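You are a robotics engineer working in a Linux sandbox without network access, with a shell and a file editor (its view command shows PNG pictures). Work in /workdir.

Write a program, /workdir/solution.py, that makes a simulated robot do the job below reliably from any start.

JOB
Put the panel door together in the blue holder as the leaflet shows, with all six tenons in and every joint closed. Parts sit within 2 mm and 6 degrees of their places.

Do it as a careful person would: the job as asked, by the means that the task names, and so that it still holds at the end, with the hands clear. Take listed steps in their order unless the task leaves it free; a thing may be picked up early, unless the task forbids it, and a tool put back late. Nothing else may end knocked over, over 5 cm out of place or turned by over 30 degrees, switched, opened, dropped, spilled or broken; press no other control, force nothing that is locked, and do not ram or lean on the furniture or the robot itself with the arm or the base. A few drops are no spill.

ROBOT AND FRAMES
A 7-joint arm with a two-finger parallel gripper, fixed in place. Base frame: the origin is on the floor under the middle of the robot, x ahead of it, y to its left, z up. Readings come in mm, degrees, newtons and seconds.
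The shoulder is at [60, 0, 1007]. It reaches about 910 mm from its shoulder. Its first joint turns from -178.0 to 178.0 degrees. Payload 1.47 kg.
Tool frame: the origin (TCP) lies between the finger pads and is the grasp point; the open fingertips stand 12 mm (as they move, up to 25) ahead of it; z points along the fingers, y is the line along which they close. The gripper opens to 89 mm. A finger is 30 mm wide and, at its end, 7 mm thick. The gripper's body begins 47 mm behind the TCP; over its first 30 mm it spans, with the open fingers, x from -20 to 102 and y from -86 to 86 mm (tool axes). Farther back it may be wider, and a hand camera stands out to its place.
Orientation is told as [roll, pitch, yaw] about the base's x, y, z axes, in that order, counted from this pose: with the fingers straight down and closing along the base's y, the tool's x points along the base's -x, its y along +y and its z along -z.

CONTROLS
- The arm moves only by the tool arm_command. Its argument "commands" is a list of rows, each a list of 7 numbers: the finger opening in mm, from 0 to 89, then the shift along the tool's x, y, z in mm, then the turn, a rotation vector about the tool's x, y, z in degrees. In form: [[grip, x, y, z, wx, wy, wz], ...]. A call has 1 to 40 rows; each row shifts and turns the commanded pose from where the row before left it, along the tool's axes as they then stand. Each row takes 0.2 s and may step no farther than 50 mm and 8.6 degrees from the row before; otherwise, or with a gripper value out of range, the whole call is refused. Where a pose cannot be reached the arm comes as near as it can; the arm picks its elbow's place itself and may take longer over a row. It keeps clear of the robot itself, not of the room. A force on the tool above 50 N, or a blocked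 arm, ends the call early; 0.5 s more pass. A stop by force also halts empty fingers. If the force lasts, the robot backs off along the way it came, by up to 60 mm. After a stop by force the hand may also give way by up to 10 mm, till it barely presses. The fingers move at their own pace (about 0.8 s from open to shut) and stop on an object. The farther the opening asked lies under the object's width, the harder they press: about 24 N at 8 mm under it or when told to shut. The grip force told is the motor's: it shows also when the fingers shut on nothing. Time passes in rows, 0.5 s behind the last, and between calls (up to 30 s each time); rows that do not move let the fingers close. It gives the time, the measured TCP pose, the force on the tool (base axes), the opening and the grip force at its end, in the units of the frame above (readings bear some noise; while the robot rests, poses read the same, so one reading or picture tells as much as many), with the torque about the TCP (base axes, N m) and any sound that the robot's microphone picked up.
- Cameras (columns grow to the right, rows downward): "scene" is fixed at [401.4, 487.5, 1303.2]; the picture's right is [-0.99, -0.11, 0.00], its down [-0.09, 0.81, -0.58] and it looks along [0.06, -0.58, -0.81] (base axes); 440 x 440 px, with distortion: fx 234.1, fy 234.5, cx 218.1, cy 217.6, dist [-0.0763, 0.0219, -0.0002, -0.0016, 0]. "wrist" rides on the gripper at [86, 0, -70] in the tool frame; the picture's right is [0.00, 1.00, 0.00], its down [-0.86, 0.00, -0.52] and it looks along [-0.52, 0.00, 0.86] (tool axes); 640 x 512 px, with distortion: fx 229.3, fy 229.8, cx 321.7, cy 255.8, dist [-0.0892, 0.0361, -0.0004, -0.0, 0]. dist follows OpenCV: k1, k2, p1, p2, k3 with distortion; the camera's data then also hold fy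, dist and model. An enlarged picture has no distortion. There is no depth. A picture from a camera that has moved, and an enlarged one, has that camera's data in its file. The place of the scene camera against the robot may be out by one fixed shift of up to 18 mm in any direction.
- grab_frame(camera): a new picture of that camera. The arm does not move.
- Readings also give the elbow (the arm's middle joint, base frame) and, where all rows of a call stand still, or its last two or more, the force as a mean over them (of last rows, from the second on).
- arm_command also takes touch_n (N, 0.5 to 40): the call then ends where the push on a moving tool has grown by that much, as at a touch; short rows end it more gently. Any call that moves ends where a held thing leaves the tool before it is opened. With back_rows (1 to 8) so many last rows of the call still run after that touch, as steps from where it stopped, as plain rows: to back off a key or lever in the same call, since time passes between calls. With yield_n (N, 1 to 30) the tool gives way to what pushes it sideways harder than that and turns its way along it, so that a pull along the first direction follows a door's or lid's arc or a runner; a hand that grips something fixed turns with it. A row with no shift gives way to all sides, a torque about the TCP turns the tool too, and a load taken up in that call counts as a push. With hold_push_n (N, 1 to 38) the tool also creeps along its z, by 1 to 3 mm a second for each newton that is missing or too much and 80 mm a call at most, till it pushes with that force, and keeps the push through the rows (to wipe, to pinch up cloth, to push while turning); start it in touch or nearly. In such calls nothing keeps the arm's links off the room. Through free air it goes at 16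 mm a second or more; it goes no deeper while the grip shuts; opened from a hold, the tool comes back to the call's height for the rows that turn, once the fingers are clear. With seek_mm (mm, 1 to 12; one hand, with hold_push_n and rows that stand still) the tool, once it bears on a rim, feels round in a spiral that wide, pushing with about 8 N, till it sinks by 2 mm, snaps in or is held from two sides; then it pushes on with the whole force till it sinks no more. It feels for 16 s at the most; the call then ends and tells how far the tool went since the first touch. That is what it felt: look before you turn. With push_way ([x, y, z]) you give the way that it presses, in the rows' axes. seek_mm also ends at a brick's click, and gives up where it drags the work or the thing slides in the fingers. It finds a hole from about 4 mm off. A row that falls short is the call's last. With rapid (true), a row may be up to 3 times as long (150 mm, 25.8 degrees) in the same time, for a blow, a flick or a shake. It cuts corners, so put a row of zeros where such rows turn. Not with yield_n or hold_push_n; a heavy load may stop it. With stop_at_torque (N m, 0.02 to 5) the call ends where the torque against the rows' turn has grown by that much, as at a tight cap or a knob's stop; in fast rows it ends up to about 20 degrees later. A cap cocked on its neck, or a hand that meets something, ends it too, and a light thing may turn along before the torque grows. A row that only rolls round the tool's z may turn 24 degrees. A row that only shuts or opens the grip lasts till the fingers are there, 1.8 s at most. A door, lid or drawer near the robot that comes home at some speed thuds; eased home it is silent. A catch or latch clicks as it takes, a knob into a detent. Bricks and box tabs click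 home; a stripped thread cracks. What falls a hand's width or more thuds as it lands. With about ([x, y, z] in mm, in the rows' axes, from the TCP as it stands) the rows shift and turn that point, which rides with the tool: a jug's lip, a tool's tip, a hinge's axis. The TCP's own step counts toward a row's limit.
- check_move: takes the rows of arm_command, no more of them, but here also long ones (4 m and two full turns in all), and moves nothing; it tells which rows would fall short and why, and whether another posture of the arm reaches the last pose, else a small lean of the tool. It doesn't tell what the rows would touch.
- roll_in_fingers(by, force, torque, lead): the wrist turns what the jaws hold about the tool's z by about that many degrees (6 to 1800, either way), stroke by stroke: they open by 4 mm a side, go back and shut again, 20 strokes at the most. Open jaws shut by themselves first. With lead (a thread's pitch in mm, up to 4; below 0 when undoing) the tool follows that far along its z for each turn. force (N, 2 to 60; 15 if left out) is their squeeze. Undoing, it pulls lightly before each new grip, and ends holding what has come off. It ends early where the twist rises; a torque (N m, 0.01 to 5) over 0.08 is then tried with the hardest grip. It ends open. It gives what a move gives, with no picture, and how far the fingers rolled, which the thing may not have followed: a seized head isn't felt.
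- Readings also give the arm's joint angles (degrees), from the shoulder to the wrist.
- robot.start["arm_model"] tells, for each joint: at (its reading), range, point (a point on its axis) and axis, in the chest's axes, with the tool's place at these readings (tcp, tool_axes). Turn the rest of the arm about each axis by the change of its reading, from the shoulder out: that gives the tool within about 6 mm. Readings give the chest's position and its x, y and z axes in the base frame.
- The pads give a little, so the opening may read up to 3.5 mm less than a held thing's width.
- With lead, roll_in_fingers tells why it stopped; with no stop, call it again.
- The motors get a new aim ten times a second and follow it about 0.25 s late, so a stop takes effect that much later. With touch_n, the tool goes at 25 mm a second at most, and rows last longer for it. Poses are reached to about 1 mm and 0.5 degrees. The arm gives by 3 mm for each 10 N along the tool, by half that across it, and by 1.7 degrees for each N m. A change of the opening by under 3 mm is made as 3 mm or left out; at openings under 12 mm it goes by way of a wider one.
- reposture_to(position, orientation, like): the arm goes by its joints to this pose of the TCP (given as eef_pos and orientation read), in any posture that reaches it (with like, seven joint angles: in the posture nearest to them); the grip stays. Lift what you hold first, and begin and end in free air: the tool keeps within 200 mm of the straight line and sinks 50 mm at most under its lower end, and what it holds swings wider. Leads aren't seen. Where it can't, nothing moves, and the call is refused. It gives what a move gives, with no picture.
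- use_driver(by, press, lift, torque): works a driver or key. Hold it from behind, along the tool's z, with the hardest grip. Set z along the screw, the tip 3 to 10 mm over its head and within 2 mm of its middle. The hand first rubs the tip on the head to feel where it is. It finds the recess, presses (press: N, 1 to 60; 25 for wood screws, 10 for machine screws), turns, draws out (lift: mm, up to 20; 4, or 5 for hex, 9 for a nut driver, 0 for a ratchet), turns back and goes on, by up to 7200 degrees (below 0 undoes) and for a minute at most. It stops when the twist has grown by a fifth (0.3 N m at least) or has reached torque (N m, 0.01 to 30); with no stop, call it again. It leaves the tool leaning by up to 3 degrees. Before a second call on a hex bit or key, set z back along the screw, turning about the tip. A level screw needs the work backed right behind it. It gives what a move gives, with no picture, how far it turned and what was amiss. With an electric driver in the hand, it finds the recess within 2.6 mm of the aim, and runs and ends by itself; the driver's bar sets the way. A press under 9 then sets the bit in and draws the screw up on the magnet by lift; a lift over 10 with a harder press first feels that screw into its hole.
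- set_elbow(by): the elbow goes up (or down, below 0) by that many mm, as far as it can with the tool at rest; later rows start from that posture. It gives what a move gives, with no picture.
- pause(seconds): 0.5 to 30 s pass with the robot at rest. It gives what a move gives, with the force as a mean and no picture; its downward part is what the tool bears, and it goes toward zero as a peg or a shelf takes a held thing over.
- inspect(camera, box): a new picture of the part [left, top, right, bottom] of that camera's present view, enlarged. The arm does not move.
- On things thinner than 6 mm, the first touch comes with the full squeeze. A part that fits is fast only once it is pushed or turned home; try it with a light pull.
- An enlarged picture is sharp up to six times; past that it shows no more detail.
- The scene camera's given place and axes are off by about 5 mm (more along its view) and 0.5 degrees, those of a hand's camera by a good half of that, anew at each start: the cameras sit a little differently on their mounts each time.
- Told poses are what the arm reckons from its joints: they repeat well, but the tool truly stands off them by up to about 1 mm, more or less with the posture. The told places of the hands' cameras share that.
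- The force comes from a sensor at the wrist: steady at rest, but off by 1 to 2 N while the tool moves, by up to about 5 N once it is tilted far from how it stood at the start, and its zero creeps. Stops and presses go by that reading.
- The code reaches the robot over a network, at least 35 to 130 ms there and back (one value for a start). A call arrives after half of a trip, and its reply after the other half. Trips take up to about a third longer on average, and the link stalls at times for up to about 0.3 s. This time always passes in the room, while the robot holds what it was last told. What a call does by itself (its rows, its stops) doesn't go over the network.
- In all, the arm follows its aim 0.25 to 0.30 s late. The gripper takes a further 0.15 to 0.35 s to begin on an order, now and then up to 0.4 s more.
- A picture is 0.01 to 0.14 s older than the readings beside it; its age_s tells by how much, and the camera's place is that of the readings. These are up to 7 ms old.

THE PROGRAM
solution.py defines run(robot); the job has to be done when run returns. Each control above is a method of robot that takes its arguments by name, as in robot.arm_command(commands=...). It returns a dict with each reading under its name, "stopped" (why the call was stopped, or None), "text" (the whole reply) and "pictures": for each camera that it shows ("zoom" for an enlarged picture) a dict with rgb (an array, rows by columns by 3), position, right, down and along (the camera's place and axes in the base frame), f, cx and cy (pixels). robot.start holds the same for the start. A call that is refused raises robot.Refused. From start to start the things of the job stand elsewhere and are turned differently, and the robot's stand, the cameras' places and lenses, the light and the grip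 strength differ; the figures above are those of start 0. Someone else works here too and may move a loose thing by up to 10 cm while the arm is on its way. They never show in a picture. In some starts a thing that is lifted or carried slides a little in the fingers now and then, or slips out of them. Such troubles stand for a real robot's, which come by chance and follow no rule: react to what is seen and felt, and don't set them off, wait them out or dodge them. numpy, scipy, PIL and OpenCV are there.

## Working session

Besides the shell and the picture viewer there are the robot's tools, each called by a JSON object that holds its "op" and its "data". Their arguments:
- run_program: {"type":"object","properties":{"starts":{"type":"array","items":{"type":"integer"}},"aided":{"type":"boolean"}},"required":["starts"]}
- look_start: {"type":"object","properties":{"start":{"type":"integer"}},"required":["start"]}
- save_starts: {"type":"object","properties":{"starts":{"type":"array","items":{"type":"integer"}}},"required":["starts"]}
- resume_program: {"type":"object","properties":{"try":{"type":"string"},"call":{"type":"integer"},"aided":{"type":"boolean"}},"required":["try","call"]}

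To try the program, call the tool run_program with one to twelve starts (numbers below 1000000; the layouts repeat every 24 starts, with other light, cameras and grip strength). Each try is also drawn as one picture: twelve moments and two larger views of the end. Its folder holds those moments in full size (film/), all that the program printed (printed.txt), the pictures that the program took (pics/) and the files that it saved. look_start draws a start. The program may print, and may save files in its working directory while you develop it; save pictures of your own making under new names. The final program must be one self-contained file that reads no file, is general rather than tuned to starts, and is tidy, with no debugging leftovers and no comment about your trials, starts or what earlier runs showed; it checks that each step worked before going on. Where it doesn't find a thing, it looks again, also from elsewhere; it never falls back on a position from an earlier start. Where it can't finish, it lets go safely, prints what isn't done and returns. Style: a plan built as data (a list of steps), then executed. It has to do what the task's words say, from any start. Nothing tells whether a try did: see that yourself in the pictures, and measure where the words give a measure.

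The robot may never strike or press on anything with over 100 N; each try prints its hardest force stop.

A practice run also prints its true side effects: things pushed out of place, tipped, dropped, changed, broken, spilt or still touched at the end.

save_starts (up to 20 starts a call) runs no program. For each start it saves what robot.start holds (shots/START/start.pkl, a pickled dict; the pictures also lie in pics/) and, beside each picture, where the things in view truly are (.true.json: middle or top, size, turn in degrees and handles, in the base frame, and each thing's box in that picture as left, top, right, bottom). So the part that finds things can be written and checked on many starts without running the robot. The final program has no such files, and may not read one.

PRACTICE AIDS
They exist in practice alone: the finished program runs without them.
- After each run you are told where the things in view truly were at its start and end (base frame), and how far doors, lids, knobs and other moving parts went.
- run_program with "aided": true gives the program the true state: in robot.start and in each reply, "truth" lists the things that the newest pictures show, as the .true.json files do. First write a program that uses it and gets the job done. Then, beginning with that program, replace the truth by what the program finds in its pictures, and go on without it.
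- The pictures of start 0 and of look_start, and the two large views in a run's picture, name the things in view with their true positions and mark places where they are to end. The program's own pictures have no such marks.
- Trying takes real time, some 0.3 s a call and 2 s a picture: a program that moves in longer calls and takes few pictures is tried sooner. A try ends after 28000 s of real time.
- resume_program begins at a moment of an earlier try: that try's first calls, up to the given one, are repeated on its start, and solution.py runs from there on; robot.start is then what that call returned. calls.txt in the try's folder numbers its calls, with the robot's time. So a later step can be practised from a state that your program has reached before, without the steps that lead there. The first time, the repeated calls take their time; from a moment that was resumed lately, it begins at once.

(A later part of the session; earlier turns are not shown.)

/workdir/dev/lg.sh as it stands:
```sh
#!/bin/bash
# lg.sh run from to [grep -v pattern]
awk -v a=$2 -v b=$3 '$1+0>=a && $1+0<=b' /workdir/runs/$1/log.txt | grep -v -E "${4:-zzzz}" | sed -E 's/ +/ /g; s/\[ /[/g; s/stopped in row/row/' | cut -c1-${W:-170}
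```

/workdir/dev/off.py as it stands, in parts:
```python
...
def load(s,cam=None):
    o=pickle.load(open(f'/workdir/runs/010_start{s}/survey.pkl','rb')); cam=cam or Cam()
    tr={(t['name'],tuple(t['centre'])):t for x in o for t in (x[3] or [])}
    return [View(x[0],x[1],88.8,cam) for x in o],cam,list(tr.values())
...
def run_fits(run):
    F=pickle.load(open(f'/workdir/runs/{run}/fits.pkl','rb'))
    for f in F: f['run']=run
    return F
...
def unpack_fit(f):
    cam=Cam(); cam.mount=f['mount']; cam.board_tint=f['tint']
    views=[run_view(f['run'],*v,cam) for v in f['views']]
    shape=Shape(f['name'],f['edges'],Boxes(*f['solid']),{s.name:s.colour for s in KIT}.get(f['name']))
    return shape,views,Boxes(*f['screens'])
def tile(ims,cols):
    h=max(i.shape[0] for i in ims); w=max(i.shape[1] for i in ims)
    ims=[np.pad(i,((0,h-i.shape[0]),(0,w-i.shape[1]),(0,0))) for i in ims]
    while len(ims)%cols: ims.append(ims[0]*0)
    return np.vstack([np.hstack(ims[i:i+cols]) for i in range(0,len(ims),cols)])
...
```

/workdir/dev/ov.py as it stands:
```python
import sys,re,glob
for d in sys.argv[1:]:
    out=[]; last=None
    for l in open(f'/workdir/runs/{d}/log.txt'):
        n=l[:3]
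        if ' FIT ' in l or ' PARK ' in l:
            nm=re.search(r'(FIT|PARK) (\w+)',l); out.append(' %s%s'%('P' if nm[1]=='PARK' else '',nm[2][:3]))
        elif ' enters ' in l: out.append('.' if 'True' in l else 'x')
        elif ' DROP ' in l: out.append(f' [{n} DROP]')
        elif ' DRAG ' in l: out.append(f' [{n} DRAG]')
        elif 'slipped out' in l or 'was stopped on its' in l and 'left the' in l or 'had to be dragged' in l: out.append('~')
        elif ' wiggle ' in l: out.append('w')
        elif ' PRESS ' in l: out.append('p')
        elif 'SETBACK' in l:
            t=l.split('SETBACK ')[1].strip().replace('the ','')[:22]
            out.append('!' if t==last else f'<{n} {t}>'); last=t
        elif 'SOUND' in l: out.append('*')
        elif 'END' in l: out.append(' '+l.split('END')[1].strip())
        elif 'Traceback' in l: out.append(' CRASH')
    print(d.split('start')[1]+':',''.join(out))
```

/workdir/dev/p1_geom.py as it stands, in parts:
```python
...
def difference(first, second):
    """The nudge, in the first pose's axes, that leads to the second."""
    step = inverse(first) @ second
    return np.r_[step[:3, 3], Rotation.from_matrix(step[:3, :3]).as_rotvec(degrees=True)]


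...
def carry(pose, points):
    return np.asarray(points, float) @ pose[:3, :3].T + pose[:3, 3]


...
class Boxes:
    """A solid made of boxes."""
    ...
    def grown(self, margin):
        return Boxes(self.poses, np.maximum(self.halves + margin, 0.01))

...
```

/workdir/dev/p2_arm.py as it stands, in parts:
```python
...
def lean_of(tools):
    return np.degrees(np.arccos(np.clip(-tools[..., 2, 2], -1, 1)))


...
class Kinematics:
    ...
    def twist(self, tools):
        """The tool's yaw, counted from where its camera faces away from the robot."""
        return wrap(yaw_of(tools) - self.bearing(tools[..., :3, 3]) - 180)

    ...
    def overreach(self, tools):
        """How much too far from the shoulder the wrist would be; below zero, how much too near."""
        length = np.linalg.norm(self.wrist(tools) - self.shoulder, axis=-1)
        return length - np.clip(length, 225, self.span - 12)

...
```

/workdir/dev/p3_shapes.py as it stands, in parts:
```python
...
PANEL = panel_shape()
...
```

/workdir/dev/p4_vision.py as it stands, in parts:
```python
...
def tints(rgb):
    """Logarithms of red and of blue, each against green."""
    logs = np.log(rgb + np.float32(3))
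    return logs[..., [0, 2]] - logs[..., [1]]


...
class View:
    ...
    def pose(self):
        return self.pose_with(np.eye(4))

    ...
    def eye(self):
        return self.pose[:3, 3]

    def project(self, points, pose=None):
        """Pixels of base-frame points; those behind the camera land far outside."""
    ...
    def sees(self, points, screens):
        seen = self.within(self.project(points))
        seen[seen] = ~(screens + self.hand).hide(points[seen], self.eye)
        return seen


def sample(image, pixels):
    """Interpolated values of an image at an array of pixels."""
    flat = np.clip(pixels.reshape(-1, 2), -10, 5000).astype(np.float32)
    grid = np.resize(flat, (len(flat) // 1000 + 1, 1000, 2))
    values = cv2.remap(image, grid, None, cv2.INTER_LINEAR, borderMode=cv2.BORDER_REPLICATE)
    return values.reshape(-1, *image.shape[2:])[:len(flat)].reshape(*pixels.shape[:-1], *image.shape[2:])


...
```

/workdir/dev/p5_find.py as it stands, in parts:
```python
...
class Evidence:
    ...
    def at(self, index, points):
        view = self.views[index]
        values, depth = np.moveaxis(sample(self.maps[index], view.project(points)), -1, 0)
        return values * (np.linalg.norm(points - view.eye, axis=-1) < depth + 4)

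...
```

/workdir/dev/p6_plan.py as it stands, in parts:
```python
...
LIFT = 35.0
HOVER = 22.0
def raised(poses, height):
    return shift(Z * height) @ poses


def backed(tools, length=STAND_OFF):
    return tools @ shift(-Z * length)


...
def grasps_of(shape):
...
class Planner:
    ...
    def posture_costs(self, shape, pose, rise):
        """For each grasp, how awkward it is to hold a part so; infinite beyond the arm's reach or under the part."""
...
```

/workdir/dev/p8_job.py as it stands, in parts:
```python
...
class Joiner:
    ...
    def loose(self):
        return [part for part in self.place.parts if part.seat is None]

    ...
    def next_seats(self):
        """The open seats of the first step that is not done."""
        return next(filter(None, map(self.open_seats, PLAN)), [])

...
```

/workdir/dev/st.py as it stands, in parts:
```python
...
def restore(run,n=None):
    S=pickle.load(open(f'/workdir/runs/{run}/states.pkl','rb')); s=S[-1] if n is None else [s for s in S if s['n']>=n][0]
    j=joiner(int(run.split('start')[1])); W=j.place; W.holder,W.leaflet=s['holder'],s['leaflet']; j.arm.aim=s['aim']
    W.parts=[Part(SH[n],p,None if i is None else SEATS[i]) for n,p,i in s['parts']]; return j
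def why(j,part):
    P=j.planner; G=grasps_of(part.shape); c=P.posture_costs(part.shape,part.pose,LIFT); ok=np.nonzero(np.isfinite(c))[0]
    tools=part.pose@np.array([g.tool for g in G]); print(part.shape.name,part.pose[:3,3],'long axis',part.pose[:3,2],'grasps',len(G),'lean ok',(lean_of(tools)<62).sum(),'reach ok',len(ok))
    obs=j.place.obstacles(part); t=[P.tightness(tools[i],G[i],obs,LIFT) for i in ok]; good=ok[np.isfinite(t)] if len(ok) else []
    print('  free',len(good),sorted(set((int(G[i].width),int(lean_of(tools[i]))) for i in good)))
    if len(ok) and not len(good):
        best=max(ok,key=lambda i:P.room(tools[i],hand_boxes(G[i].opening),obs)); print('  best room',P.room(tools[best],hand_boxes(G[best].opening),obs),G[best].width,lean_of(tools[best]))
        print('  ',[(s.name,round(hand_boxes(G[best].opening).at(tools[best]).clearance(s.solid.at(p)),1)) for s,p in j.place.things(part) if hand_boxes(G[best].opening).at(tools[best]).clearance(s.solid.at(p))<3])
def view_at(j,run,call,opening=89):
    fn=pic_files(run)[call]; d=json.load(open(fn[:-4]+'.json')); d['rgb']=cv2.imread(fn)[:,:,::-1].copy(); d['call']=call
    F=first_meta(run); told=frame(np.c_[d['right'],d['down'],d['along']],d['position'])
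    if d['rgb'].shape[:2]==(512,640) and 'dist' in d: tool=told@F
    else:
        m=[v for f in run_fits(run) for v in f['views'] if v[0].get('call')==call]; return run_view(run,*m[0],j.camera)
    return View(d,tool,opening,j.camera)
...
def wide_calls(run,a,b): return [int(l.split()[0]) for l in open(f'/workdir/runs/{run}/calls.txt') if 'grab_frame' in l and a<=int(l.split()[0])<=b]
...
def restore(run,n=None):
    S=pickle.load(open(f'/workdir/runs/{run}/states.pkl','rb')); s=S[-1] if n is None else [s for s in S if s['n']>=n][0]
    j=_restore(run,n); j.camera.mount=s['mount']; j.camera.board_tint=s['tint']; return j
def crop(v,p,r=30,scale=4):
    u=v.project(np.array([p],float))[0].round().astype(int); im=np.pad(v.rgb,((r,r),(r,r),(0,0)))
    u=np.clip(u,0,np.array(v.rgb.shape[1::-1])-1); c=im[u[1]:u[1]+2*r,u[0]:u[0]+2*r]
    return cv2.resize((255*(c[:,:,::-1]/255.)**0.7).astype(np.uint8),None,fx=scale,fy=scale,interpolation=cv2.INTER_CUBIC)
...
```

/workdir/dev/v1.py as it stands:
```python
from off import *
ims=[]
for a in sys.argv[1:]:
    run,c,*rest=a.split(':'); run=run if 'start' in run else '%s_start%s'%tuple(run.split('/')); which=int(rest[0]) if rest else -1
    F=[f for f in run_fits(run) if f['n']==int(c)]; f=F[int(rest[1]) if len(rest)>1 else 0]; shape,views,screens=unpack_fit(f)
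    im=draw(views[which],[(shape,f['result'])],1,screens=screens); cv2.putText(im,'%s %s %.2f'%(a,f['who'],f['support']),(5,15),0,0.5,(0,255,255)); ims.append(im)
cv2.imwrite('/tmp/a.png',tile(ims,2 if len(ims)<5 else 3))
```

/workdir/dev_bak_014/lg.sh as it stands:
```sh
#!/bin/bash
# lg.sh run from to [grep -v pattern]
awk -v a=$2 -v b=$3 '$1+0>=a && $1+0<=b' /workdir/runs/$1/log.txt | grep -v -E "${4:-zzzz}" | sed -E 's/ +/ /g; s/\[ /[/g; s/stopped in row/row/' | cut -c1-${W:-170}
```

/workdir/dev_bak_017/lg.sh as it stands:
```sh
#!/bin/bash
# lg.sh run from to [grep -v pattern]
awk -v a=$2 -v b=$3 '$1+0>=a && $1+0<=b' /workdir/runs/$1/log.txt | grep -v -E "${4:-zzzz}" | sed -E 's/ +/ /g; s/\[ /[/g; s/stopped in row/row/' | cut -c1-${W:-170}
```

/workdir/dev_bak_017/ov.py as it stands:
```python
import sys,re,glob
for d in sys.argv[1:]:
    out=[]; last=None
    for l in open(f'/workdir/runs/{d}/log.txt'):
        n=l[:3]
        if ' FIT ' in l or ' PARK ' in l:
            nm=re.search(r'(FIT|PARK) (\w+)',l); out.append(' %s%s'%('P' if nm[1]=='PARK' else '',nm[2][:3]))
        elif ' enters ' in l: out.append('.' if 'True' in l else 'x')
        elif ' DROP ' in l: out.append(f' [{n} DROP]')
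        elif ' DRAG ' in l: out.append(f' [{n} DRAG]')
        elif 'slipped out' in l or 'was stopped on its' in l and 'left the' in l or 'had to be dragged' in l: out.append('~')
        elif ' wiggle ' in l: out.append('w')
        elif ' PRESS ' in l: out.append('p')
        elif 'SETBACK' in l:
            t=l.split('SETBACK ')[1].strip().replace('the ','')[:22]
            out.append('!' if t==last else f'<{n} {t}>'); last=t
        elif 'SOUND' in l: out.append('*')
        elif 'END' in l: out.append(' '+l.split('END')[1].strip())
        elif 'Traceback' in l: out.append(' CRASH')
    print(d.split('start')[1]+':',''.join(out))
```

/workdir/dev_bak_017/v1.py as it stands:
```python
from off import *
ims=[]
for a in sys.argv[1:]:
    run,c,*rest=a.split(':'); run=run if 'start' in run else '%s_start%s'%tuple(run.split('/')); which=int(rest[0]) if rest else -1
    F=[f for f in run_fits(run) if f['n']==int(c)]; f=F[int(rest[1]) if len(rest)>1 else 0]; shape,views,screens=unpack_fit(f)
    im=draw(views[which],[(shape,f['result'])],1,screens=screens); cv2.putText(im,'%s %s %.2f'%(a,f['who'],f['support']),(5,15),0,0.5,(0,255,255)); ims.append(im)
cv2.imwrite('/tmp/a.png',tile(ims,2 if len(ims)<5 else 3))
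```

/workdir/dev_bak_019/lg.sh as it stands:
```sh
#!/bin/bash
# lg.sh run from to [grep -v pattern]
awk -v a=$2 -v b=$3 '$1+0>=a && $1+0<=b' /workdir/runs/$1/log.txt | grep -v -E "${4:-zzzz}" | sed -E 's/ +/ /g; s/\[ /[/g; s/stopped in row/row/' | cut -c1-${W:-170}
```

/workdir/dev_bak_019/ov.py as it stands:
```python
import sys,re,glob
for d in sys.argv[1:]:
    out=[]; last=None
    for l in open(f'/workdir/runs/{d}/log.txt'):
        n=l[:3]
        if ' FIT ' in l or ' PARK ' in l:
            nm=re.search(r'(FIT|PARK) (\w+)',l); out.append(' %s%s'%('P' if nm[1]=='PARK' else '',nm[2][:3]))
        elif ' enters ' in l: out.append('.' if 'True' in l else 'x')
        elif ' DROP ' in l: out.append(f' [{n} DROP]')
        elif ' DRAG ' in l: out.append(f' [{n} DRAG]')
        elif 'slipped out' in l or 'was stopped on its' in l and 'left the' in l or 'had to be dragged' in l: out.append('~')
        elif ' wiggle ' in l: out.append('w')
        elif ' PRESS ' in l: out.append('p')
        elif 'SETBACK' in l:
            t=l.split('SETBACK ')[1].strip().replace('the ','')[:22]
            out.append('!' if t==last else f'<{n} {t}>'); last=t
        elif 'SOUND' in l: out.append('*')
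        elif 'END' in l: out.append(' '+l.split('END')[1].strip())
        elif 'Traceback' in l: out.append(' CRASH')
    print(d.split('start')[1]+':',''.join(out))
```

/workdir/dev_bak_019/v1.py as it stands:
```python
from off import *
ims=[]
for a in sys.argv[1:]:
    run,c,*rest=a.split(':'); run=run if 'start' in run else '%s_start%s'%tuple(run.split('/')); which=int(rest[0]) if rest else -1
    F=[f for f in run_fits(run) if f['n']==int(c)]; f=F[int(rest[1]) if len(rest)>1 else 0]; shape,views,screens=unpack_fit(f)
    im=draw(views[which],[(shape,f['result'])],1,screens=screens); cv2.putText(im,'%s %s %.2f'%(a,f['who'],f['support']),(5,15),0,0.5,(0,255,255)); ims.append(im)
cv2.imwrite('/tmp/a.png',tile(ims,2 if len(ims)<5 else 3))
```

```bash
cd /workdir/dev; export PYTHONPATH=.:$PYTHONPATH; python ov.py $(cd ../runs; ls -d 019_*); grep -n "fill\|SETBACK" ../runs/019_start76/log.txt | head -8; n=$(grep -m1 SETBACK ../runs/019_start76/log.txt | cut -c1-3); W=150 ./lg.sh 019_start76 $((10#$n-12)) $((10#$n+1)) | tail -8
```

```text
72:  stiwww. ten. ten. ten. end*~~ end. Pend. mid. end. panx.p pan.p ten. ten. ten. sti.p real 1495 cpu 142
73:  stiw. ten. ten. tenw. mid. Pend<166 end rail is not where > Pend. end. end. pan.p pan.p ten. ten. ten. sti.p real 1449 cpu 146
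74:  sti. ten. ten. ten. end. end. mid. pan.p pan.p ten. ten. ten. sti.p real 1255 cpu 121
75:  sti. ten. ten. ten. mid. end. end. pan.p pan.p ten. ten. ten. sti.p real 1237 cpu 121
76:  stiw. ten. ten. ten. mid. end. end. pan<201 a part has been moved> pan! pan! pan! pan! pan! pan! pan! real 1177 cpu 177
77:  stiw. ten. ten. ten. Pmid. end. end. mid. pan.p pan.p ten. ten. ten. sti.p real 1403 cpu 152
78:  sti. ten. ten. ten. mid.p Pend. end. end. pan~~ pan.p<315 no panel is in sight><343 no panel can be taken >!<405 no panel is in sight>!!<511 no panel can be taken >! real 2312 cpu 706
79:  stiwww. ten. ten. ten. mid. Pend. end. end. pan. pan. ten. ten. ten. sti.p real 1313 cpu 131
80:  stiww. ten. ten~~ ten. ten. end. mid.<220 middle rail did not st> end. mid. pan.<314 no panel can be taken >!!!!!!! real 1441 cpu 223
81:  stiw. ten. ten. ten. end. mid. end. pan.p pan.p ten. ten. ten. sti.p real 1294 cpu 117
82:  sti<062 stile is not where it > sti. ten. ten. ten. end. end. mid. pan.p pan.p ten. ten. ten. sti.p real 1333 cpu 142
83:  stiw. ten. ten. ten. mid. end. end. pan.p pan.p ten. ten. ten. sti.p real 1295 cpu 122
220:201   373   fill tenon [425. 414. 766.] -0.64
221:201   373 SETBACK a part has been moved
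222:213   391   fill tenon [425. 464. 766.] 0.24
223:213   391   fill tenon [370. 414. 767.] 0.09
232:224   417   fill tenon [425. 415. 766.] -0.51
233:224   417 SETBACK a part has been moved
234:236   435   fill tenon [425. 464. 766.] 0.23
235:236   435   fill tenon [370. 414. 767.] 0.08
191 358 lower: above 0.53 off [0.61 0.4 ] dF [-0.6 -0.4 1.9] dT [0.03 0.07 0.01]
194 361 fit release end rail [194] [0.16 0.24 -0.12 -0.03 0.15 -0.22] sup 0.94/0.89 n 348
194 361 released [-0.24 0.16 -0.11]
194 361 FIT panel@[432.5 -120.6 818. ] yaw-90 tilt2.2 -> [75. 0. 101.5] w6 lean 2/0 cost 0.3 [0. 0. 54.]
196 364 fit measure_mouth assembly [196] [2.41 -1.46 0.08 0.02 0.15 -0.31] sup 0.81/0.86 n 428
198 366 fit measure_mouth assembly [198] [1.33 -0.33 0.23 -0.13 0.05 -0.13] sup 0.82/0.82 n 344
201 373 fill tenon [425. 414. 766.] -0.64
201 373 SETBACK a part has been moved
```

```bash
cd /workdir/dev; W=150 ./lg.sh 019_start73 158 166; echo; W=150 ./lg.sh 019_start82 40 62; echo; W=150 ./lg.sh 019_start80 208 221; W=250 ./lg.sh 019_start80 222 250 "votes" | tail -8
```

```text
158 314 TRUTH middle rail [707. 80. 862.] {'yaw': -91.0, 'tilt': 0}
158 314 lower: above -0.39 off [1.35 -0.18] dF [-2.3 -0.3 9.5] dT [-0.08 -0.17 -0.04]
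161 317 fit release middle rail [161] [0.15 -0.41 0.96 0.05 0.1 -0.25] sup 0.96/0.95 n 214
161 317 released [0.41 0.15 0.96]
161 317 PARK end rail@[870.9 351.3 792.4] yaw175 tilt53.9 -> [605.62 0.04 768.29] w20 lean 51/15 cost 2.6
166 327 fit refit end rail [163, 166] [0.57 1.13 0.65 0.26 -0.07 -0.13] sup 0.50/0.39 n 807
166 327 fit examine end rail [163] [0. 0.08 0.04 -0.08 0.01 -0.04] sup 0.52/0.43 n 441
166 327 fit examine end rail [166] [0.01 -0.01 -0.02 0.07 0. -0.13] sup 0.47/0.36 n 366
166 327 SETBACK the end rail is not where it was

041 101 fit slot_votes end rail [41] [-1.78 0.24 3. -0.15 -0.43 0.4 ] sup 0.96/0.86 n 358
041 101 votes (82, np.int64(2))
041 101 votes (29, np.int64(29))
043 104 fit slot_votes end rail [43] [-2.01 -2.29 2.07 0.19 -0.2 -0.07] sup 0.96/0.87 n 366
043 104 votes (84, np.int64(0))
043 104 votes (26, np.int64(25))
045 107 fit slot_votes end rail [45] [0.48 0.76 1.23 0.05 -0.05 -0.09] sup 0.95/0.91 n 261
045 107 votes (41, np.int64(2))
045 107 votes (41, np.int64(41))
047 109 fit slot_votes end rail [47] [1.42 -0.17 1.67 -0.12 0.06 -0.33] sup 0.94/0.88 n 361
047 109 votes (27, np.int64(2))
047 109 votes (82, np.int64(82))
049 112 fit slot_votes end rail [49] [0.12 1.18 -1.34 0.28 -0.01 -0.23] sup 0.92/0.84 n 340
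049 112 votes (79, np.int64(79))
049 112 votes (34, np.int64(33))
051 115 fit slot_votes end rail [51] [0.43 0.05 -0.92 0.06 -0.38 -0.07] sup 0.92/0.72 n 378
051 115 votes (83, np.int64(81))
051 115 votes (25, np.int64(25))
051 115 STOCK [554.81 131.43 758.29] True ['panel@[532.4 -169. 818.5] yaw-90 tilt1.9', 'panel@[432.5 -169.4 819.1] yaw-90 tilt2.0', 'stile@[459.8 168.
051 115 FIT stile@[459.8 168.1 768.3] yaw90 tilt0.0 -> [0. 0. 20.] w20 lean 0/0 cost 0.3 [0. 0. 6.]
053 121 fit measure_mouth assembly [53] [1.51 -0.67 -0.02 0. -0.05 -0.01] sup 0.73/0.93 n 298
055 125 fit measure_mouth assembly [55] [1.42 -0.88 0.1 0.01 -0.13 -0.06] sup 0.82/0.98 n 273
062 137 fit refit stile [57, 59, 62] [-7.9 0.61 0.29 -0.75 -0.13 -0.03] sup 0.66/0.26 n 1120
062 137 fit refit stile [57, 59, 62] [-0.21 0.25 0.02 -0. -0.02 -0. ] sup 0.66/0.28 n 1122
062 137 fit examine stile [57] [-0.04 0.09 -0.09 -0.04 -0.03 0.03] sup 0.74/0.34 n 373
062 137 fit examine stile [59] [-0.05 0.01 0.14 -0.06 -0.02 0.01] sup 0.45/0.30 n 312
062 137 fit examine stile [62] [0.36 -0.05 0.04 0.06 -0.01 0.05] sup 0.78/0.22 n 437
062 137 SETBACK the stile is not where it was

209 414 picked gap 19.9 F [-1.2 0. -0.7] q [5. 48. 24. 70. 2. 40. -41.]
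210 418 TRUTH middle rail [709. 96. 875.] {'yaw': 90.0, 'tilt': 13}
211 418 fit measure_grip middle rail [211] [0.87 0.55 2.12 0.32 0.03 0. ] sup 0.50/0.18 n 355
211 418 fit measure_grip middle rail [211] [-0.93 0.7 -15.07 0.21 -0.11 -0.29] sup 0.56/0.19 n 353
211 418 fit measure_grip middle rail [211] [-5.25 0.59 -0.19 -0.13 -8.11 -0.28] sup 0.51/0.18 n 287
211 418 fit measure_grip middle rail [211] [-1.58 0.56 -6.96 -0.08 -9.88 -0.15] sup 0.55/0.16 n 316
211 418 fit measure_grip middle rail [211] [-1.27 0.55 -19.36 0.3 -5.85 -0.18] sup 0.68/0.33 n 365
211 418 fit measure_grip middle rail [211] [-1.62 0.74 -10.03 -0.03 6.34 -0.19] sup 0.72/0.50 n 341
211 418 fit measure_grip middle rail [211] [-0.78 0.34 -1.88 0.76 3.01 -0. ] sup 0.72/0.54 n 366
211 418 fit measure_grip middle rail [211] [-0.11 0.78 -12.78 -0.11 -2.42 0.68] sup 0.59/0.39 n 311
211 418 fit measure_grip middle rail [211] [0.33 1. -5.53 -0.22 2.26 0.45] sup 0.56/0.34 n 315
211 418 fit measure_grip middle rail [211] [4.66 0.27 -7.82 0.24 -1.11 0. ] sup 0.50/0.26 n 371
211 418 fit measure_grip middle rail [211] [5.9 0.27 -0.99 0.15 -0.94 -0.03] sup 0.49/0.22 n 370
211 418 fit measure_grip middle rail [211] [9.14 0.79 -23.46 0.89 -3.1 -0.36] sup 0.64/0.44 n 349
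211 418 fit measure_grip middle rail [211] [6.78 0.65 -13.24 0.87 -3.85 -0.42] sup 0.71/0.58 n 315
211 418 fit measure_grip middle rail [211] [6.6 0.65 -3.96 0.83 -4.19 -0.22] sup 0.72/0.53 n 315
211 418 fit measure_grip middle rail [211] [9.18 0.48 0.06 0.33 -2.08 -0.09] sup 0.69/0.54 n 366
212 418 fit measure_grip middle rail [212] [0.05 0.06 -0.19 0.06 0.08 -0.16] sup 0.71/0.54 n 313
212 418 fit measure_grip middle rail [212] [0.28 0.21 5.03 0.01 -0.07 0. ] sup 0.64/0.41 n 321
212 418 fit measure_grip middle rail [212] [0.66 0.21 -3.64 0.35 4.88 0.03] sup 0.73/0.56 n 354
213 422 TRUTH middle rail [707. 92. 882.] {'yaw': 90.0, 'tilt': 16}
214 424 settled [-0.36 -0.35 0.23] [-0.04 0.08 0.23]
215 425 TRUTH middle rail [707. 92. 875.] {'yaw': 90.0, 'tilt': 17}
215 425 lower: above 13.95 off [-0.35 -0.34] dF [-0.1 0.2 -0.1] dT [-0.01 0. 0.01]
216 427 TRUTH middle rail [707. 93. 871.] {'yaw': 90.0, 'tilt': 17}
216 427 lower: above 10.15 off [-0.48 0.06] dF [-0.2 0.4 -0.1] dT [0. 0. 0.]
216 427 enters True
217 429 TRUTH middle rail [707. 92. 865.] {'yaw': 90.0, 'tilt': 19}
217 429 stop: row 8: touch [-0.9 -0.6 0.1] gap 19.9
217 429 lower: above 2.51 off [1.92 -2.23] dF [0. 0.1 0.5] dT [-0.01 -0. -0.01]
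218 430 TRUTH middle rail [706. 107. 863.] {'yaw': 90.0, 'tilt': 6}
219 432 TRUTH middle rail [706. 113. 861.] {'yaw': 90.0, 'tilt': 0}
220 432 fit release middle rail [220] [0.11 0.34 -1.06 -0.96 -0.07 -1.77] sup 0.52/0.20 n 215
220 432 SETBACK the middle rail did not stay in place
236 467 fit refit end rail [228, 230, 232] [-0.3 0.03 -1.66 -0.04 0.08 0.25] sup 0.79/0.64 n 718
240 476 STOCK [706.71 79.47 761.05] True ['panel@[682.7 -220.7 820.4] yaw-90 tilt2.2', 'panel@[582.8 -220.7 820.8] yaw-90 tilt2.4', 'stile@[536.6 79.6 771.1] yaw90 tilt180.0', 'end rail@[788.8 129.1 813.7] yaw-148 tilt0.0', 'middle rail@[707. 112.6 8
240 476 FIT end rail@[788.8 129.1 813.7] yaw-148 tilt0.0 -> [-150. 0. 102.5] w20 lean 15/15 cost 0.5 [1.32 0. 48.36]
242 482 fit measure_mouth assembly [242] [-1.74 0.75 -0.12 0.17 -0.27 0.13] sup 0.87/0.90 n 321
247 489 fit refit end rail [244, 247] [0.48 -1.18 0.29 0.53 -0.08 0.17] sup 0.94/1.00 n 524
247 489 fit refit end rail [244, 247] [-0.01 -0.49 0.12 0.03 -0. -0.22] sup 0.91/0.97 n 524
247 489 fit examine end rail [244] [0.15 0.35 0.13 0.29 -0.05 0.14] sup 0.95/1.00 n 260
247 489 fit examine end rail [247] [-0.14 0.26 0.38 0.34 -0.08 0.08] sup 0.96/1.00 n 264
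```

```bash
cd /workdir/dev; export PYTHONPATH=.:$PYTHONPATH; grep STOCK ../runs/019_start73/log.txt | grep -o "end rail@\[8[^']*"; grep -h -m1 STOCK ../runs/019_*/log.txt | cut -c1-42; grep "FIT panel" ../runs/019_start{72,73,80}/log.txt | cut -c9-150; python - <<'E'
from st import *
j=restore('019_start80',330); W=j.place; p=[p for p in j.loose() if p.shape is PANEL][0]; why(j,p)
k=j.arm.kinematics; G=grasps_of(PANEL); tools=p.pose@np.array([g.tool for g in G]); seat=j.next_seats()[0]
o=np.max([k.overreach(t) for t in (tools,raised(tools,LIFT),backed(tools))],0); ok=(lean_of(tools)<62)&(abs(k.twist(tools))<135)
print(np.sort(o[ok])[:10], k.span, k.wrist_back, k.shoulder)
for turn in PANEL.symmetries:
    goal=W.holder@seat.pose@turn; c=j.planner.posture_costs(PANEL,goal,seat.depth+HOVER); c0=j.planner.posture_costs(PANEL,p.pose,LIFT); print(np.isfinite(c).sum(),np.isfinite(c0).sum(),np.isfinite(c+c0).sum())
E
```

```text
end rail@[870.9 351.3 792.4] yaw175 tilt53.9
end rail@[871.1 351.2 792.6] yaw-5 tilt126.2
043    88 STOCK [706.1   80.55 759.  ] Tru
051   112 STOCK [705.61  80.05 758.29] Tru
043   101 STOCK [555.67 -19.84 759.46] Tru
043    96 STOCK [605.2   31.1  758.48] Tru
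045    96 STOCK [555.48 180.57 758.1 ] Tru
053   114 STOCK [605.45  80.56 758.82] Tru
043    95 STOCK [655.62  30.29 758.43] Tru
041    90 STOCK [655.56  80.87 758.99] Tru
041    89 STOCK [706.71  79.47 761.05] Tru
043    89 STOCK [655.23 -19.77 758.26] Tru
051   115 STOCK [554.81 131.43 758.29] Tru
051   113 STOCK [655.15 130.8  758.57] Tru
019_start72/log.txt:255   498 FIT panel@[ 582.3 -219.8  819.2] yaw-90 tilt2.2 -> [ 75.    0.  101.5] w6 lean 45/45 cost 4.1 [23.69  0.   51.61
019_start72/log.txt:292   572 FIT panel@[ 682.2 -220.   819.1] yaw-90 tilt2.1 -> [-75.    0.  101.5] w6 lean 30/30 cost 1.5 [-2.55  0.   50.02
019_start73/log.txt:260   510 FIT panel@[ 582.3 -220.4  818.8] yaw-90 tilt2.1 -> [ 75.    0.  101.5] w6 lean 45/45 cost 3.2 [20.93  0.   53.71
019_start73/log.txt:289   572 FIT panel@[ 682.  -220.9  818.2] yaw-90 tilt2.3 -> [-75.    0.  101.5] w6 lean 30/30 cost 1.5 [-2.55  0.   50.02
019_start80/log.txt:285   546 FIT panel@[ 582.8 -220.7  820.8] yaw-90 tilt2.4 -> [-75.    0.  101.5] w6 lean 30/30 cost 1.5 [-2.55  0.   50.02
panel [ 682.74 -220.7   820.43] long axis [-0.04 -0.    1.  ] grasps 1970 lean ok 700 reach ok 425
  free 331 [(6, 2), (6, 15), (6, 30), (6, 45), (6, 60)]
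[0. 0. 0. 0. 0. 0. 0. 0. 0. 0.] 648.7814006925885 246.77984002877463 [  59.9    -0.02 1006.9 ]
5 425 1
5 425 0
5 425 0
5 425 4
```

```bash
cd /workdir/dev; export PYTHONPATH=.:$PYTHONPATH; python - <<'E'
from st import *
for s in (80,74,76,82):
    for f in run_fits('019_start%d'%s):
        if f['who']=='calibrate': print(s,f['name'],'%.2f'%f['support'],difference(f['pose'],f['result']),f['result'][:3,3],'mount',difference(np.eye(4),f['mount']))
E
python v1.py 019/80:17:0:0 019/80:17:0:2 2>&1 | tail -1; grep -n inspect ../runs/019_start80/calls.txt | head -2
```

```text
80 assembly 0.86 [ 2.01 -3.19 -2.08  0.08 -0.03  0.18] [706.98  77.45 761.55] mount [0. 0. 0. 0. 0. 0.]
80 open fingers 1.00 [-0.4   2.55 -0.74 -0.    0.    0.  ] [ 537.11 -221.27 1063.51] mount [-1.86  0.46  1.03 -0.1  -0.3  -0.26]
80 assembly 0.86 [-1.92 -0.25 -0.5   0.02 -0.02  0.17] [706.74  79.37 761.06] mount [-1.46 -2.09  1.76 -0.1  -0.3  -0.26]
80 open fingers 1.00 [ 0.02  0.07 -0.01  0.   -0.   -0.  ] [ 538.68 -219.27 1062.91] mount [-1.47 -2.08  1.76 -0.13 -0.41 -0.44]
80 assembly 0.86 [-0.09 -0.02 -0.01  0.02 -0.02  0.02] [706.71  79.47 761.05] mount [-1.48 -2.16  1.77 -0.13 -0.41 -0.44]
74 assembly 0.86 [-0.94 -2.38  1.85 -0.01 -0.02  0.07] [555.78 -19.85 759.34] mount [0. 0. 0. 0. 0. 0.]
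74 open fingers 0.85 [-0.52 -0.53 -0.62 -0.01  0.    0.01] [ 387.89 -320.06 1057.57] mount [-1.8  -0.24 -2.55  0.14 -0.08  0.  ]
74 assembly 0.87 [-0.19 -0.21  0.32  0.   -0.01  0.02] [555.57 -19.66 759.67] mount [-1.8  -0.24 -2.55  0.14 -0.08  0.  ]
74 open fingers 0.90 [-0.66 -0.61 -0.81 -0.01  0.    0.01] [ 387.82 -319.87 1057.71] mount [-1.94 -0.35 -2.89  0.17 -0.07 -0.02]
74 assembly 0.87 [ 0.18  0.1  -0.2  -0.   -0.   -0.03] [555.67 -19.84 759.46] mount [-1.28  0.26 -2.08  0.17 -0.07 -0.03]
76 assembly 0.85 [-0.37  2.01 -2.97 -0.01 -0.01 -0.06] [555.27 178.79 761.4 ] mount [0. 0. 0. 0. 0. 0.]
76 open fingers 0.97 [-0.35  1.88 -3.5   0.   -0.   -0.  ] [ 304.25  435.4  1067.79] mount [ 0.9  -0.13  3.45 -0.03  0.08  0.01]
76 assembly 0.85 [-1.71  0.21 -3.22 -0.   -0.01  0.12] [555.48 180.51 758.18] mount [ 1.25 -2.01  6.96 -0.03  0.08  0.01]
76 open fingers 0.98 [ 0.02  0.06  0.    0.   -0.   -0.  ] [ 303.26  437.39 1064.5 ] mount [ 1.23 -2.01  6.96 -0.03 -0.07 -0.13]
76 assembly 0.84 [-0.07  0.   -0.08 -0.01 -0.01  0.02] [555.48 180.57 758.1 ] mount [ 1.21 -2.07  6.96 -0.04 -0.07 -0.13]
82 assembly 0.86 [ 0.24 -2.19  2.58 -0.01 -0.03  0.21] [554.65 129.72 757.71] mount [0. 0. 0. 0. 0. 0.]
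82 open fingers 0.98 [-1.75  1.82 -0.02 -0.    0.    0.  ] [ 307.94  388.1  1054.57] mount [-0.28  0.61 -3.6   0.17 -0.11 -0.18]
82 assembly 0.86 [-1.61  0.19  0.57 -0.01 -0.02  0.18] [554.84 131.34 758.28] mount [ 1.47 -1.21 -3.58  0.17 -0.11 -0.19]
82 open fingers 0.99 [ 0.01  0.07 -0.01  0.    0.   -0.  ] [ 307.36  390.47 1055.01] mount [ 1.48 -1.22 -3.57  0.18 -0.29 -0.37]
82 assembly 0.86 [-0.09 -0.03  0.01 -0.01 -0.01  0.03] [554.81 131.43 758.29] mount [ 1.47 -1.29 -3.57  0.18 -0.29 -0.36]
17:17 23.3 s inspect
19:19 31.2 s inspect
```

```bash
cd /workdir/dev; export PYTHONPATH=.:$PYTHONPATH; grep "TRUTH door panel" ../runs/019_start78/log.txt | head -8; grep STOCK ../runs/019_start78/log.txt | grep -o "^[0-9]*\|panel@[^']*" | tr '\n' ' '; grep -h "TRUTH door panel" ../runs/017_start{53,67}/log.txt | grep -v "tilt': [0-3]}" | head; python - <<'E'
from st import *
j=restore('019_start78',343); C=wide_calls('019_start78',316,343); V=[view_at(j,'019_start78',c) for c in C]
p=np.array([459,-254,761.]); V.sort(key=lambda v:np.linalg.norm(v.eye-p))
cv2.imwrite('/tmp/a.png',tile([crop(v,p,75,3) for v in V[:3]],3))
E
```

```text
231   434 TRUTH door panel [ 531. -270.  853.] {'yaw': -90.0, 'tilt': 2}
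232   436 TRUTH door panel [ 500. -237.  839.] {'yaw': -98.0, 'tilt': 37}
233   437 TRUTH door panel [ 498. -239.  838.] {'yaw': -99.0, 'tilt': 37}
234   441 TRUTH door panel [ 493. -244.  834.] {'yaw': -100.0, 'tilt': 37}
293   630 TRUTH door panel [ 492. -246.  832.] {'yaw': -99.0, 'tilt': 38}
294   632 TRUTH door panel [ 490. -248.  830.] {'yaw': -99.0, 'tilt': 39}
294   632 TRUTH door panel [ 631. -271.  853.] {'yaw': -90.0, 'tilt': 1}
295   635 TRUTH door panel [ 459. -254.  761.] {'yaw': -96.0, 'tilt': 105}
043 panel@[ 632.  -270.3  817.9] yaw-90 tilt1.9 panel@[ 532.  -270.3  818.7] yaw-90 tilt2.1 281 panel@[ 632.  -270.3  817.9] yaw-90 tilt1.9 343 panel@[ 458.1 -253.9  761.2] yaw84 tilt104.8 355 panel@[ 458.1 -253.9  761.2] yaw84 tilt104.8 405 445 481 511 panel@[ 457.9 -254.   761.2] yaw84 tilt104.8 523 panel@[ 457.9 -254.   761.2] yaw84 tilt104.8 433   888 TRUTH door panel [ 630. -280.  789.] {'yaw': 33.0, 'tilt': 90}
434   889 TRUTH door panel [ 620. -287.  768.] {'yaw': 27.0, 'tilt': 108}
386   847 TRUTH door panel [ 656. -221.  764.] {'yaw': -89.0, 'tilt': 102}
```

View /tmp/a.png

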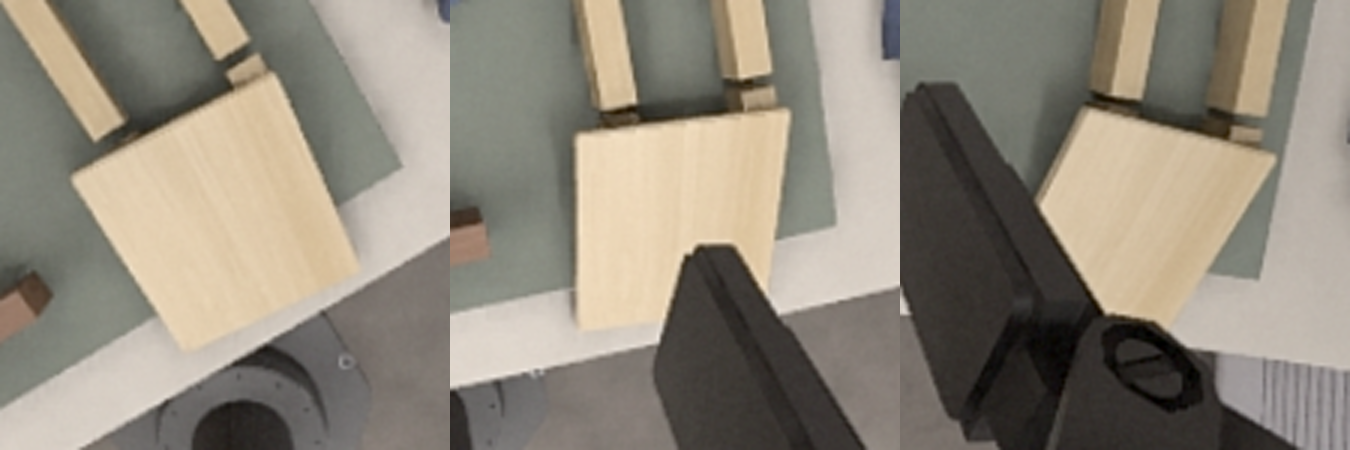

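```bash
cd /workdir/dev; export PYTHONPATH=.:$PYTHONPATH; python - <<'E'
from st import *
for f in run_fits('019_start78'):
    if f['name']=='panel' and 232<f['n']<410 and f['who'] in('search','refit') and np.linalg.norm(f['result'][:2,3]-(480,-250))<70: print(f['n'],f['who'],len(f['views']),f['pose'][:3,3].round(),f['pose'][:3,1].round(2),'->',f['result'][:3,3].round(),f['result'][:3,1].round(2),f['result'][2,[0,2]].round(2),'%.2f'%f['support'])
for s in (72,74,75,76):
    run='019_start%d'%s; F=[f for f in run_fits(run) if f['who']=='look_for' and f['name']=='panel']; shape,views,screens=unpack_fit(F[0]); H=pickle.load(open(f'/workdir/runs/{run}/states.pkl','rb'))[0]['holder']
    pan=sum((PANEL.solid.at(f['result']) for f in F),Boxes()); v=views[0]; T=tints(v.smoothed)-np.float32(F[0]['tint'])
    for P in (np.concatenate([carry(f['result'],[(x,y,z) for x in (-40,0,40) for z in (0,20,50) for y in (-3,3)]) for f in F]),np.concatenate([carry(f['result'],[(x,0,69) for x in (-40,0,40)]) for f in F]),carry(H,[(x,y,12) for x in (260,340) for y in range(-145,0,5)])):
        P=P[v.sees(P,pan.grown(-0.3))]; print(s,np.median(sample(T,v.project(P)),0),end=' ')
    print()
E
```

```text
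257 search 6 [ 479. -244.  815.] [-0.94 -0.34  0.  ] -> [ 479. -245.  812.] [-0.94 -0.34  0.01] [0. 1.] 0.14
257 search 6 [ 477. -244.  807.] [-0.95 -0.32 -0.  ] -> [ 478. -251.  808.] [-0.95 -0.32  0.  ] [-1.    0.01] 0.16
257 search 6 [ 473. -259.  783.] [ 0. -0.  1.] -> [ 471. -259.  781.] [-0.01  0.01  1.  ] [-0.01 -0.01] 0.51
257 search 6 [ 494. -245.  832.] [0.83 0.   0.55] -> [ 494. -244.  834.] [0.83 0.01 0.55] [0.26 0.79] 0.83
261 search 2 [ 477. -243.  817.] [-0.99 -0.14  0.  ] -> [ 474. -244.  820.] [-0.99 -0.13 -0.02] [-0.  1.] 0.10
261 search 2 [ 478. -245.  807.] [-0.97 -0.25  0.  ] -> [ 475. -243.  806.] [-0.96 -0.27 -0.02] [-1.  0.] 0.13
261 search 2 [ 472. -259.  787.] [-0. -0.  1.] -> [ 470. -259.  786.] [0.03 0.02 1.  ] [ 0.02 -0.03] 0.46
261 search 2 [ 468. -241.  774.] [-0.29 -0.08  0.95] -> [ 469. -240.  775.] [-0.29 -0.08  0.95] [-0.18 -0.24] 0.34
273 search 12 [ 488. -248.  847.] [-0.85  0.53  0.  ] -> [ 488. -247.  850.] [-0.85  0.52 -0.01] [0.01 1.  ] 0.18
273 search 12 [ 484. -241.  817.] [-0.98 -0.22 -0.  ] -> [ 482. -239.  821.] [-0.97 -0.23 -0.01] [-1. -0.] 0.15
273 search 12 [ 468. -260.  778.] [ 0. -0.  1.] -> [ 471. -258.  779.] [-0.  0.  1.] [-0. -0.] 0.28
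273 search 12 [ 493. -246.  830.] [ 0.83 -0.    0.55] -> [ 493. -245.  832.] [0.83 0.   0.56] [-0.25 -0.79] 0.81
277 search 2 [ 476. -242.  817.] [-0.99 -0.13  0.  ] -> [ 475. -243.  820.] [-0.99 -0.15 -0.01] [-0.  1.] 0.11
277 search 2 [ 480. -245.  806.] [-0.96 -0.28 -0.  ] -> [ 478. -244.  807.] [-0.96 -0.3  -0.02] [-1. -0.] 0.14
277 search 2 [ 470. -246.  758.] [0. 0. 1.] -> [ 473. -237.  761.] [-0.  0.  1.] [ 0. -0.] 0.22
277 search 2 [ 472. -244.  775.] [-0.26 -0.17 -0.95] -> [ 473. -242.  773.] [-0.25 -0.19 -0.95] [-0.21 -0.23] 0.30
339 search 6 [ 473. -231.  815.] [-0.39 -0.92  0.  ] -> [ 471. -228.  805.] [-0.36 -0.93  0.01] [0.01 1.  ] 0.34
339 search 6 [ 466. -233.  807.] [-0.47 -0.88  0.  ] -> [ 465. -232.  805.] [-0.47 -0.88  0.  ] [-1.    0.01] 0.31
339 search 6 [ 457. -258.  752.] [-0. -0.  1.] -> [ 457. -258.  755.] [-0.02 -0.    1.  ] [0.01 0.01] 0.44
339 search 6 [ 476. -259.  760.] [ 0.03  0.12 -0.99] -> [ 466. -255.  759.] [ 0.03  0.11 -0.99] [ 0.11 -0.02] 0.68
343 search 2 [ 477. -247.  814.] [-0.62  0.78  0.  ] -> [ 480. -241.  813.] [-0.65  0.76  0.  ] [0.01 1.  ] 0.11
343 search 2 [ 474. -253.  806.] [-0.6  0.8  0. ] -> [ 472. -254.  805.] [-0.6   0.8  -0.01] [-1.   -0.01] 0.18
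343 search 2 [ 461. -255.  748.] [-0. -0.  1.] -> [ 461. -255.  749.] [-0.02  0.    1.  ] [-0.    0.02] 0.54
343 search 2 [ 459. -255.  767.] [ 0.29  0.01 -0.96] -> [ 458. -254.  761.] [ 0.26 -0.02 -0.97] [ 0.01 -0.26] 0.85
343 refit 2 [ 458. -254.  761.] [ 0.26 -0.02 -0.97] -> [ 458. -254.  761.] [ 0.25 -0.02 -0.97] [ 0.   -0.26] 0.85
379 search 6 [ 473. -228.  815.] [-0.47 -0.88  0.  ] -> [ 473. -227.  805.] [-0.47 -0.88  0.01] [0.02 1.  ] 0.29
379 search 6 [ 467. -234.  807.] [-0.46 -0.89  0.  ] -> [ 465. -236.  803.] [-0.46 -0.89  0.01] [-1.    0.01] 0.33
379 search 6 [ 458. -260.  750.] [-0.  0.  1.] -> [ 456. -260.  752.] [-0.03 -0.02  1.  ] [0.03 0.02] 0.43
379 search 6 [ 461. -255.  759.] [-0.23  0.03  0.97] -> [ 459. -254.  761.] [-0.24  0.02  0.97] [-0.01 -0.24] 0.88
383 search 2 [ 472. -245.  816.] [ 0.21 -0.98  0.  ] -> [ 472. -243.  816.] [ 0.23 -0.97 -0.01] [0.01 1.  ] 0.19
383 search 2 [ 469. -245.  806.] [-0.47  0.88 -0.  ] -> [ 468. -247.  805.] [-0.49  0.87  0.01] [-1.   -0.01] 0.19
383 search 2 [ 461. -255.  748.] [-0. -0.  1.] -> [ 461. -255.  749.] [-0.02  0.    1.  ] [-0.    0.02] 0.53
383 search 2 [ 463. -269.  758.] [ 0.04  0.2  -0.98] -> [ 462. -260.  759.] [ 0.03  0.2  -0.98] [-0.01 -0.2 ] 0.33
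401 search 12 [ 475. -237.  815.] [-0.58 -0.81  0.  ] -> [ 483. -242.  813.] [-0.57 -0.82  0.01] [0. 1.] 0.24
401 search 12 [ 467. -232.  807.] [-0.49 -0.87 -0.  ] -> [ 464. -232.  805.] [-0.48 -0.87 -0.01] [-1.  0.] 0.26
401 search 12 [ 463. -260.  750.] [-0.  0.  1.] -> [ 464. -259.  752.] [-0.01 -0.03  1.  ] [ 0.03 -0.  ] 0.45
401 search 12 [ 460. -255.  760.] [ 0.24 -0.01 -0.97] -> [ 459. -254.  761.] [ 0.25 -0.02 -0.97] [-0.01  0.25] 0.83
405 search 2 [ 476. -247.  814.] [-0.62  0.78  0.  ] -> [ 481. -241.  806.] [-0.65  0.76  0.  ] [-0.  1.] 0.13
405 search 2 [ 474. -253.  806.] [-0.6  0.8 -0. ] -> [ 473. -255.  803.] [-0.6   0.8  -0.02] [-1.   -0.01] 0.18
405 search 2 [ 461. -255.  748.] [-0. -0.  1.] -> [ 461. -255.  749.] [-0.03  0.    1.  ] [0.   0.03] 0.53
405 search 2 [ 463. -269.  761.] [ 0.03  0.27 -0.96] -> [ 462. -259.  763.] [ 0.03  0.25 -0.97] [-0.   -0.25] 0.30
72 [ 0.21 -0.2 ] 72 [ 0.17 -0.13] 72 [ 0.23 -0.22] 
74 [ 0.21 -0.2 ] 74 [ 0.18 -0.13] 74 [ 0.23 -0.21] 
75 [ 0.21 -0.18] 75 [ 0.18 -0.13] 75 [ 0.23 -0.22] 
76 [ 0.24 -0.22] 76 [ 0.13 -0.12] 76 [ 0.21 -0.2 ] 
```

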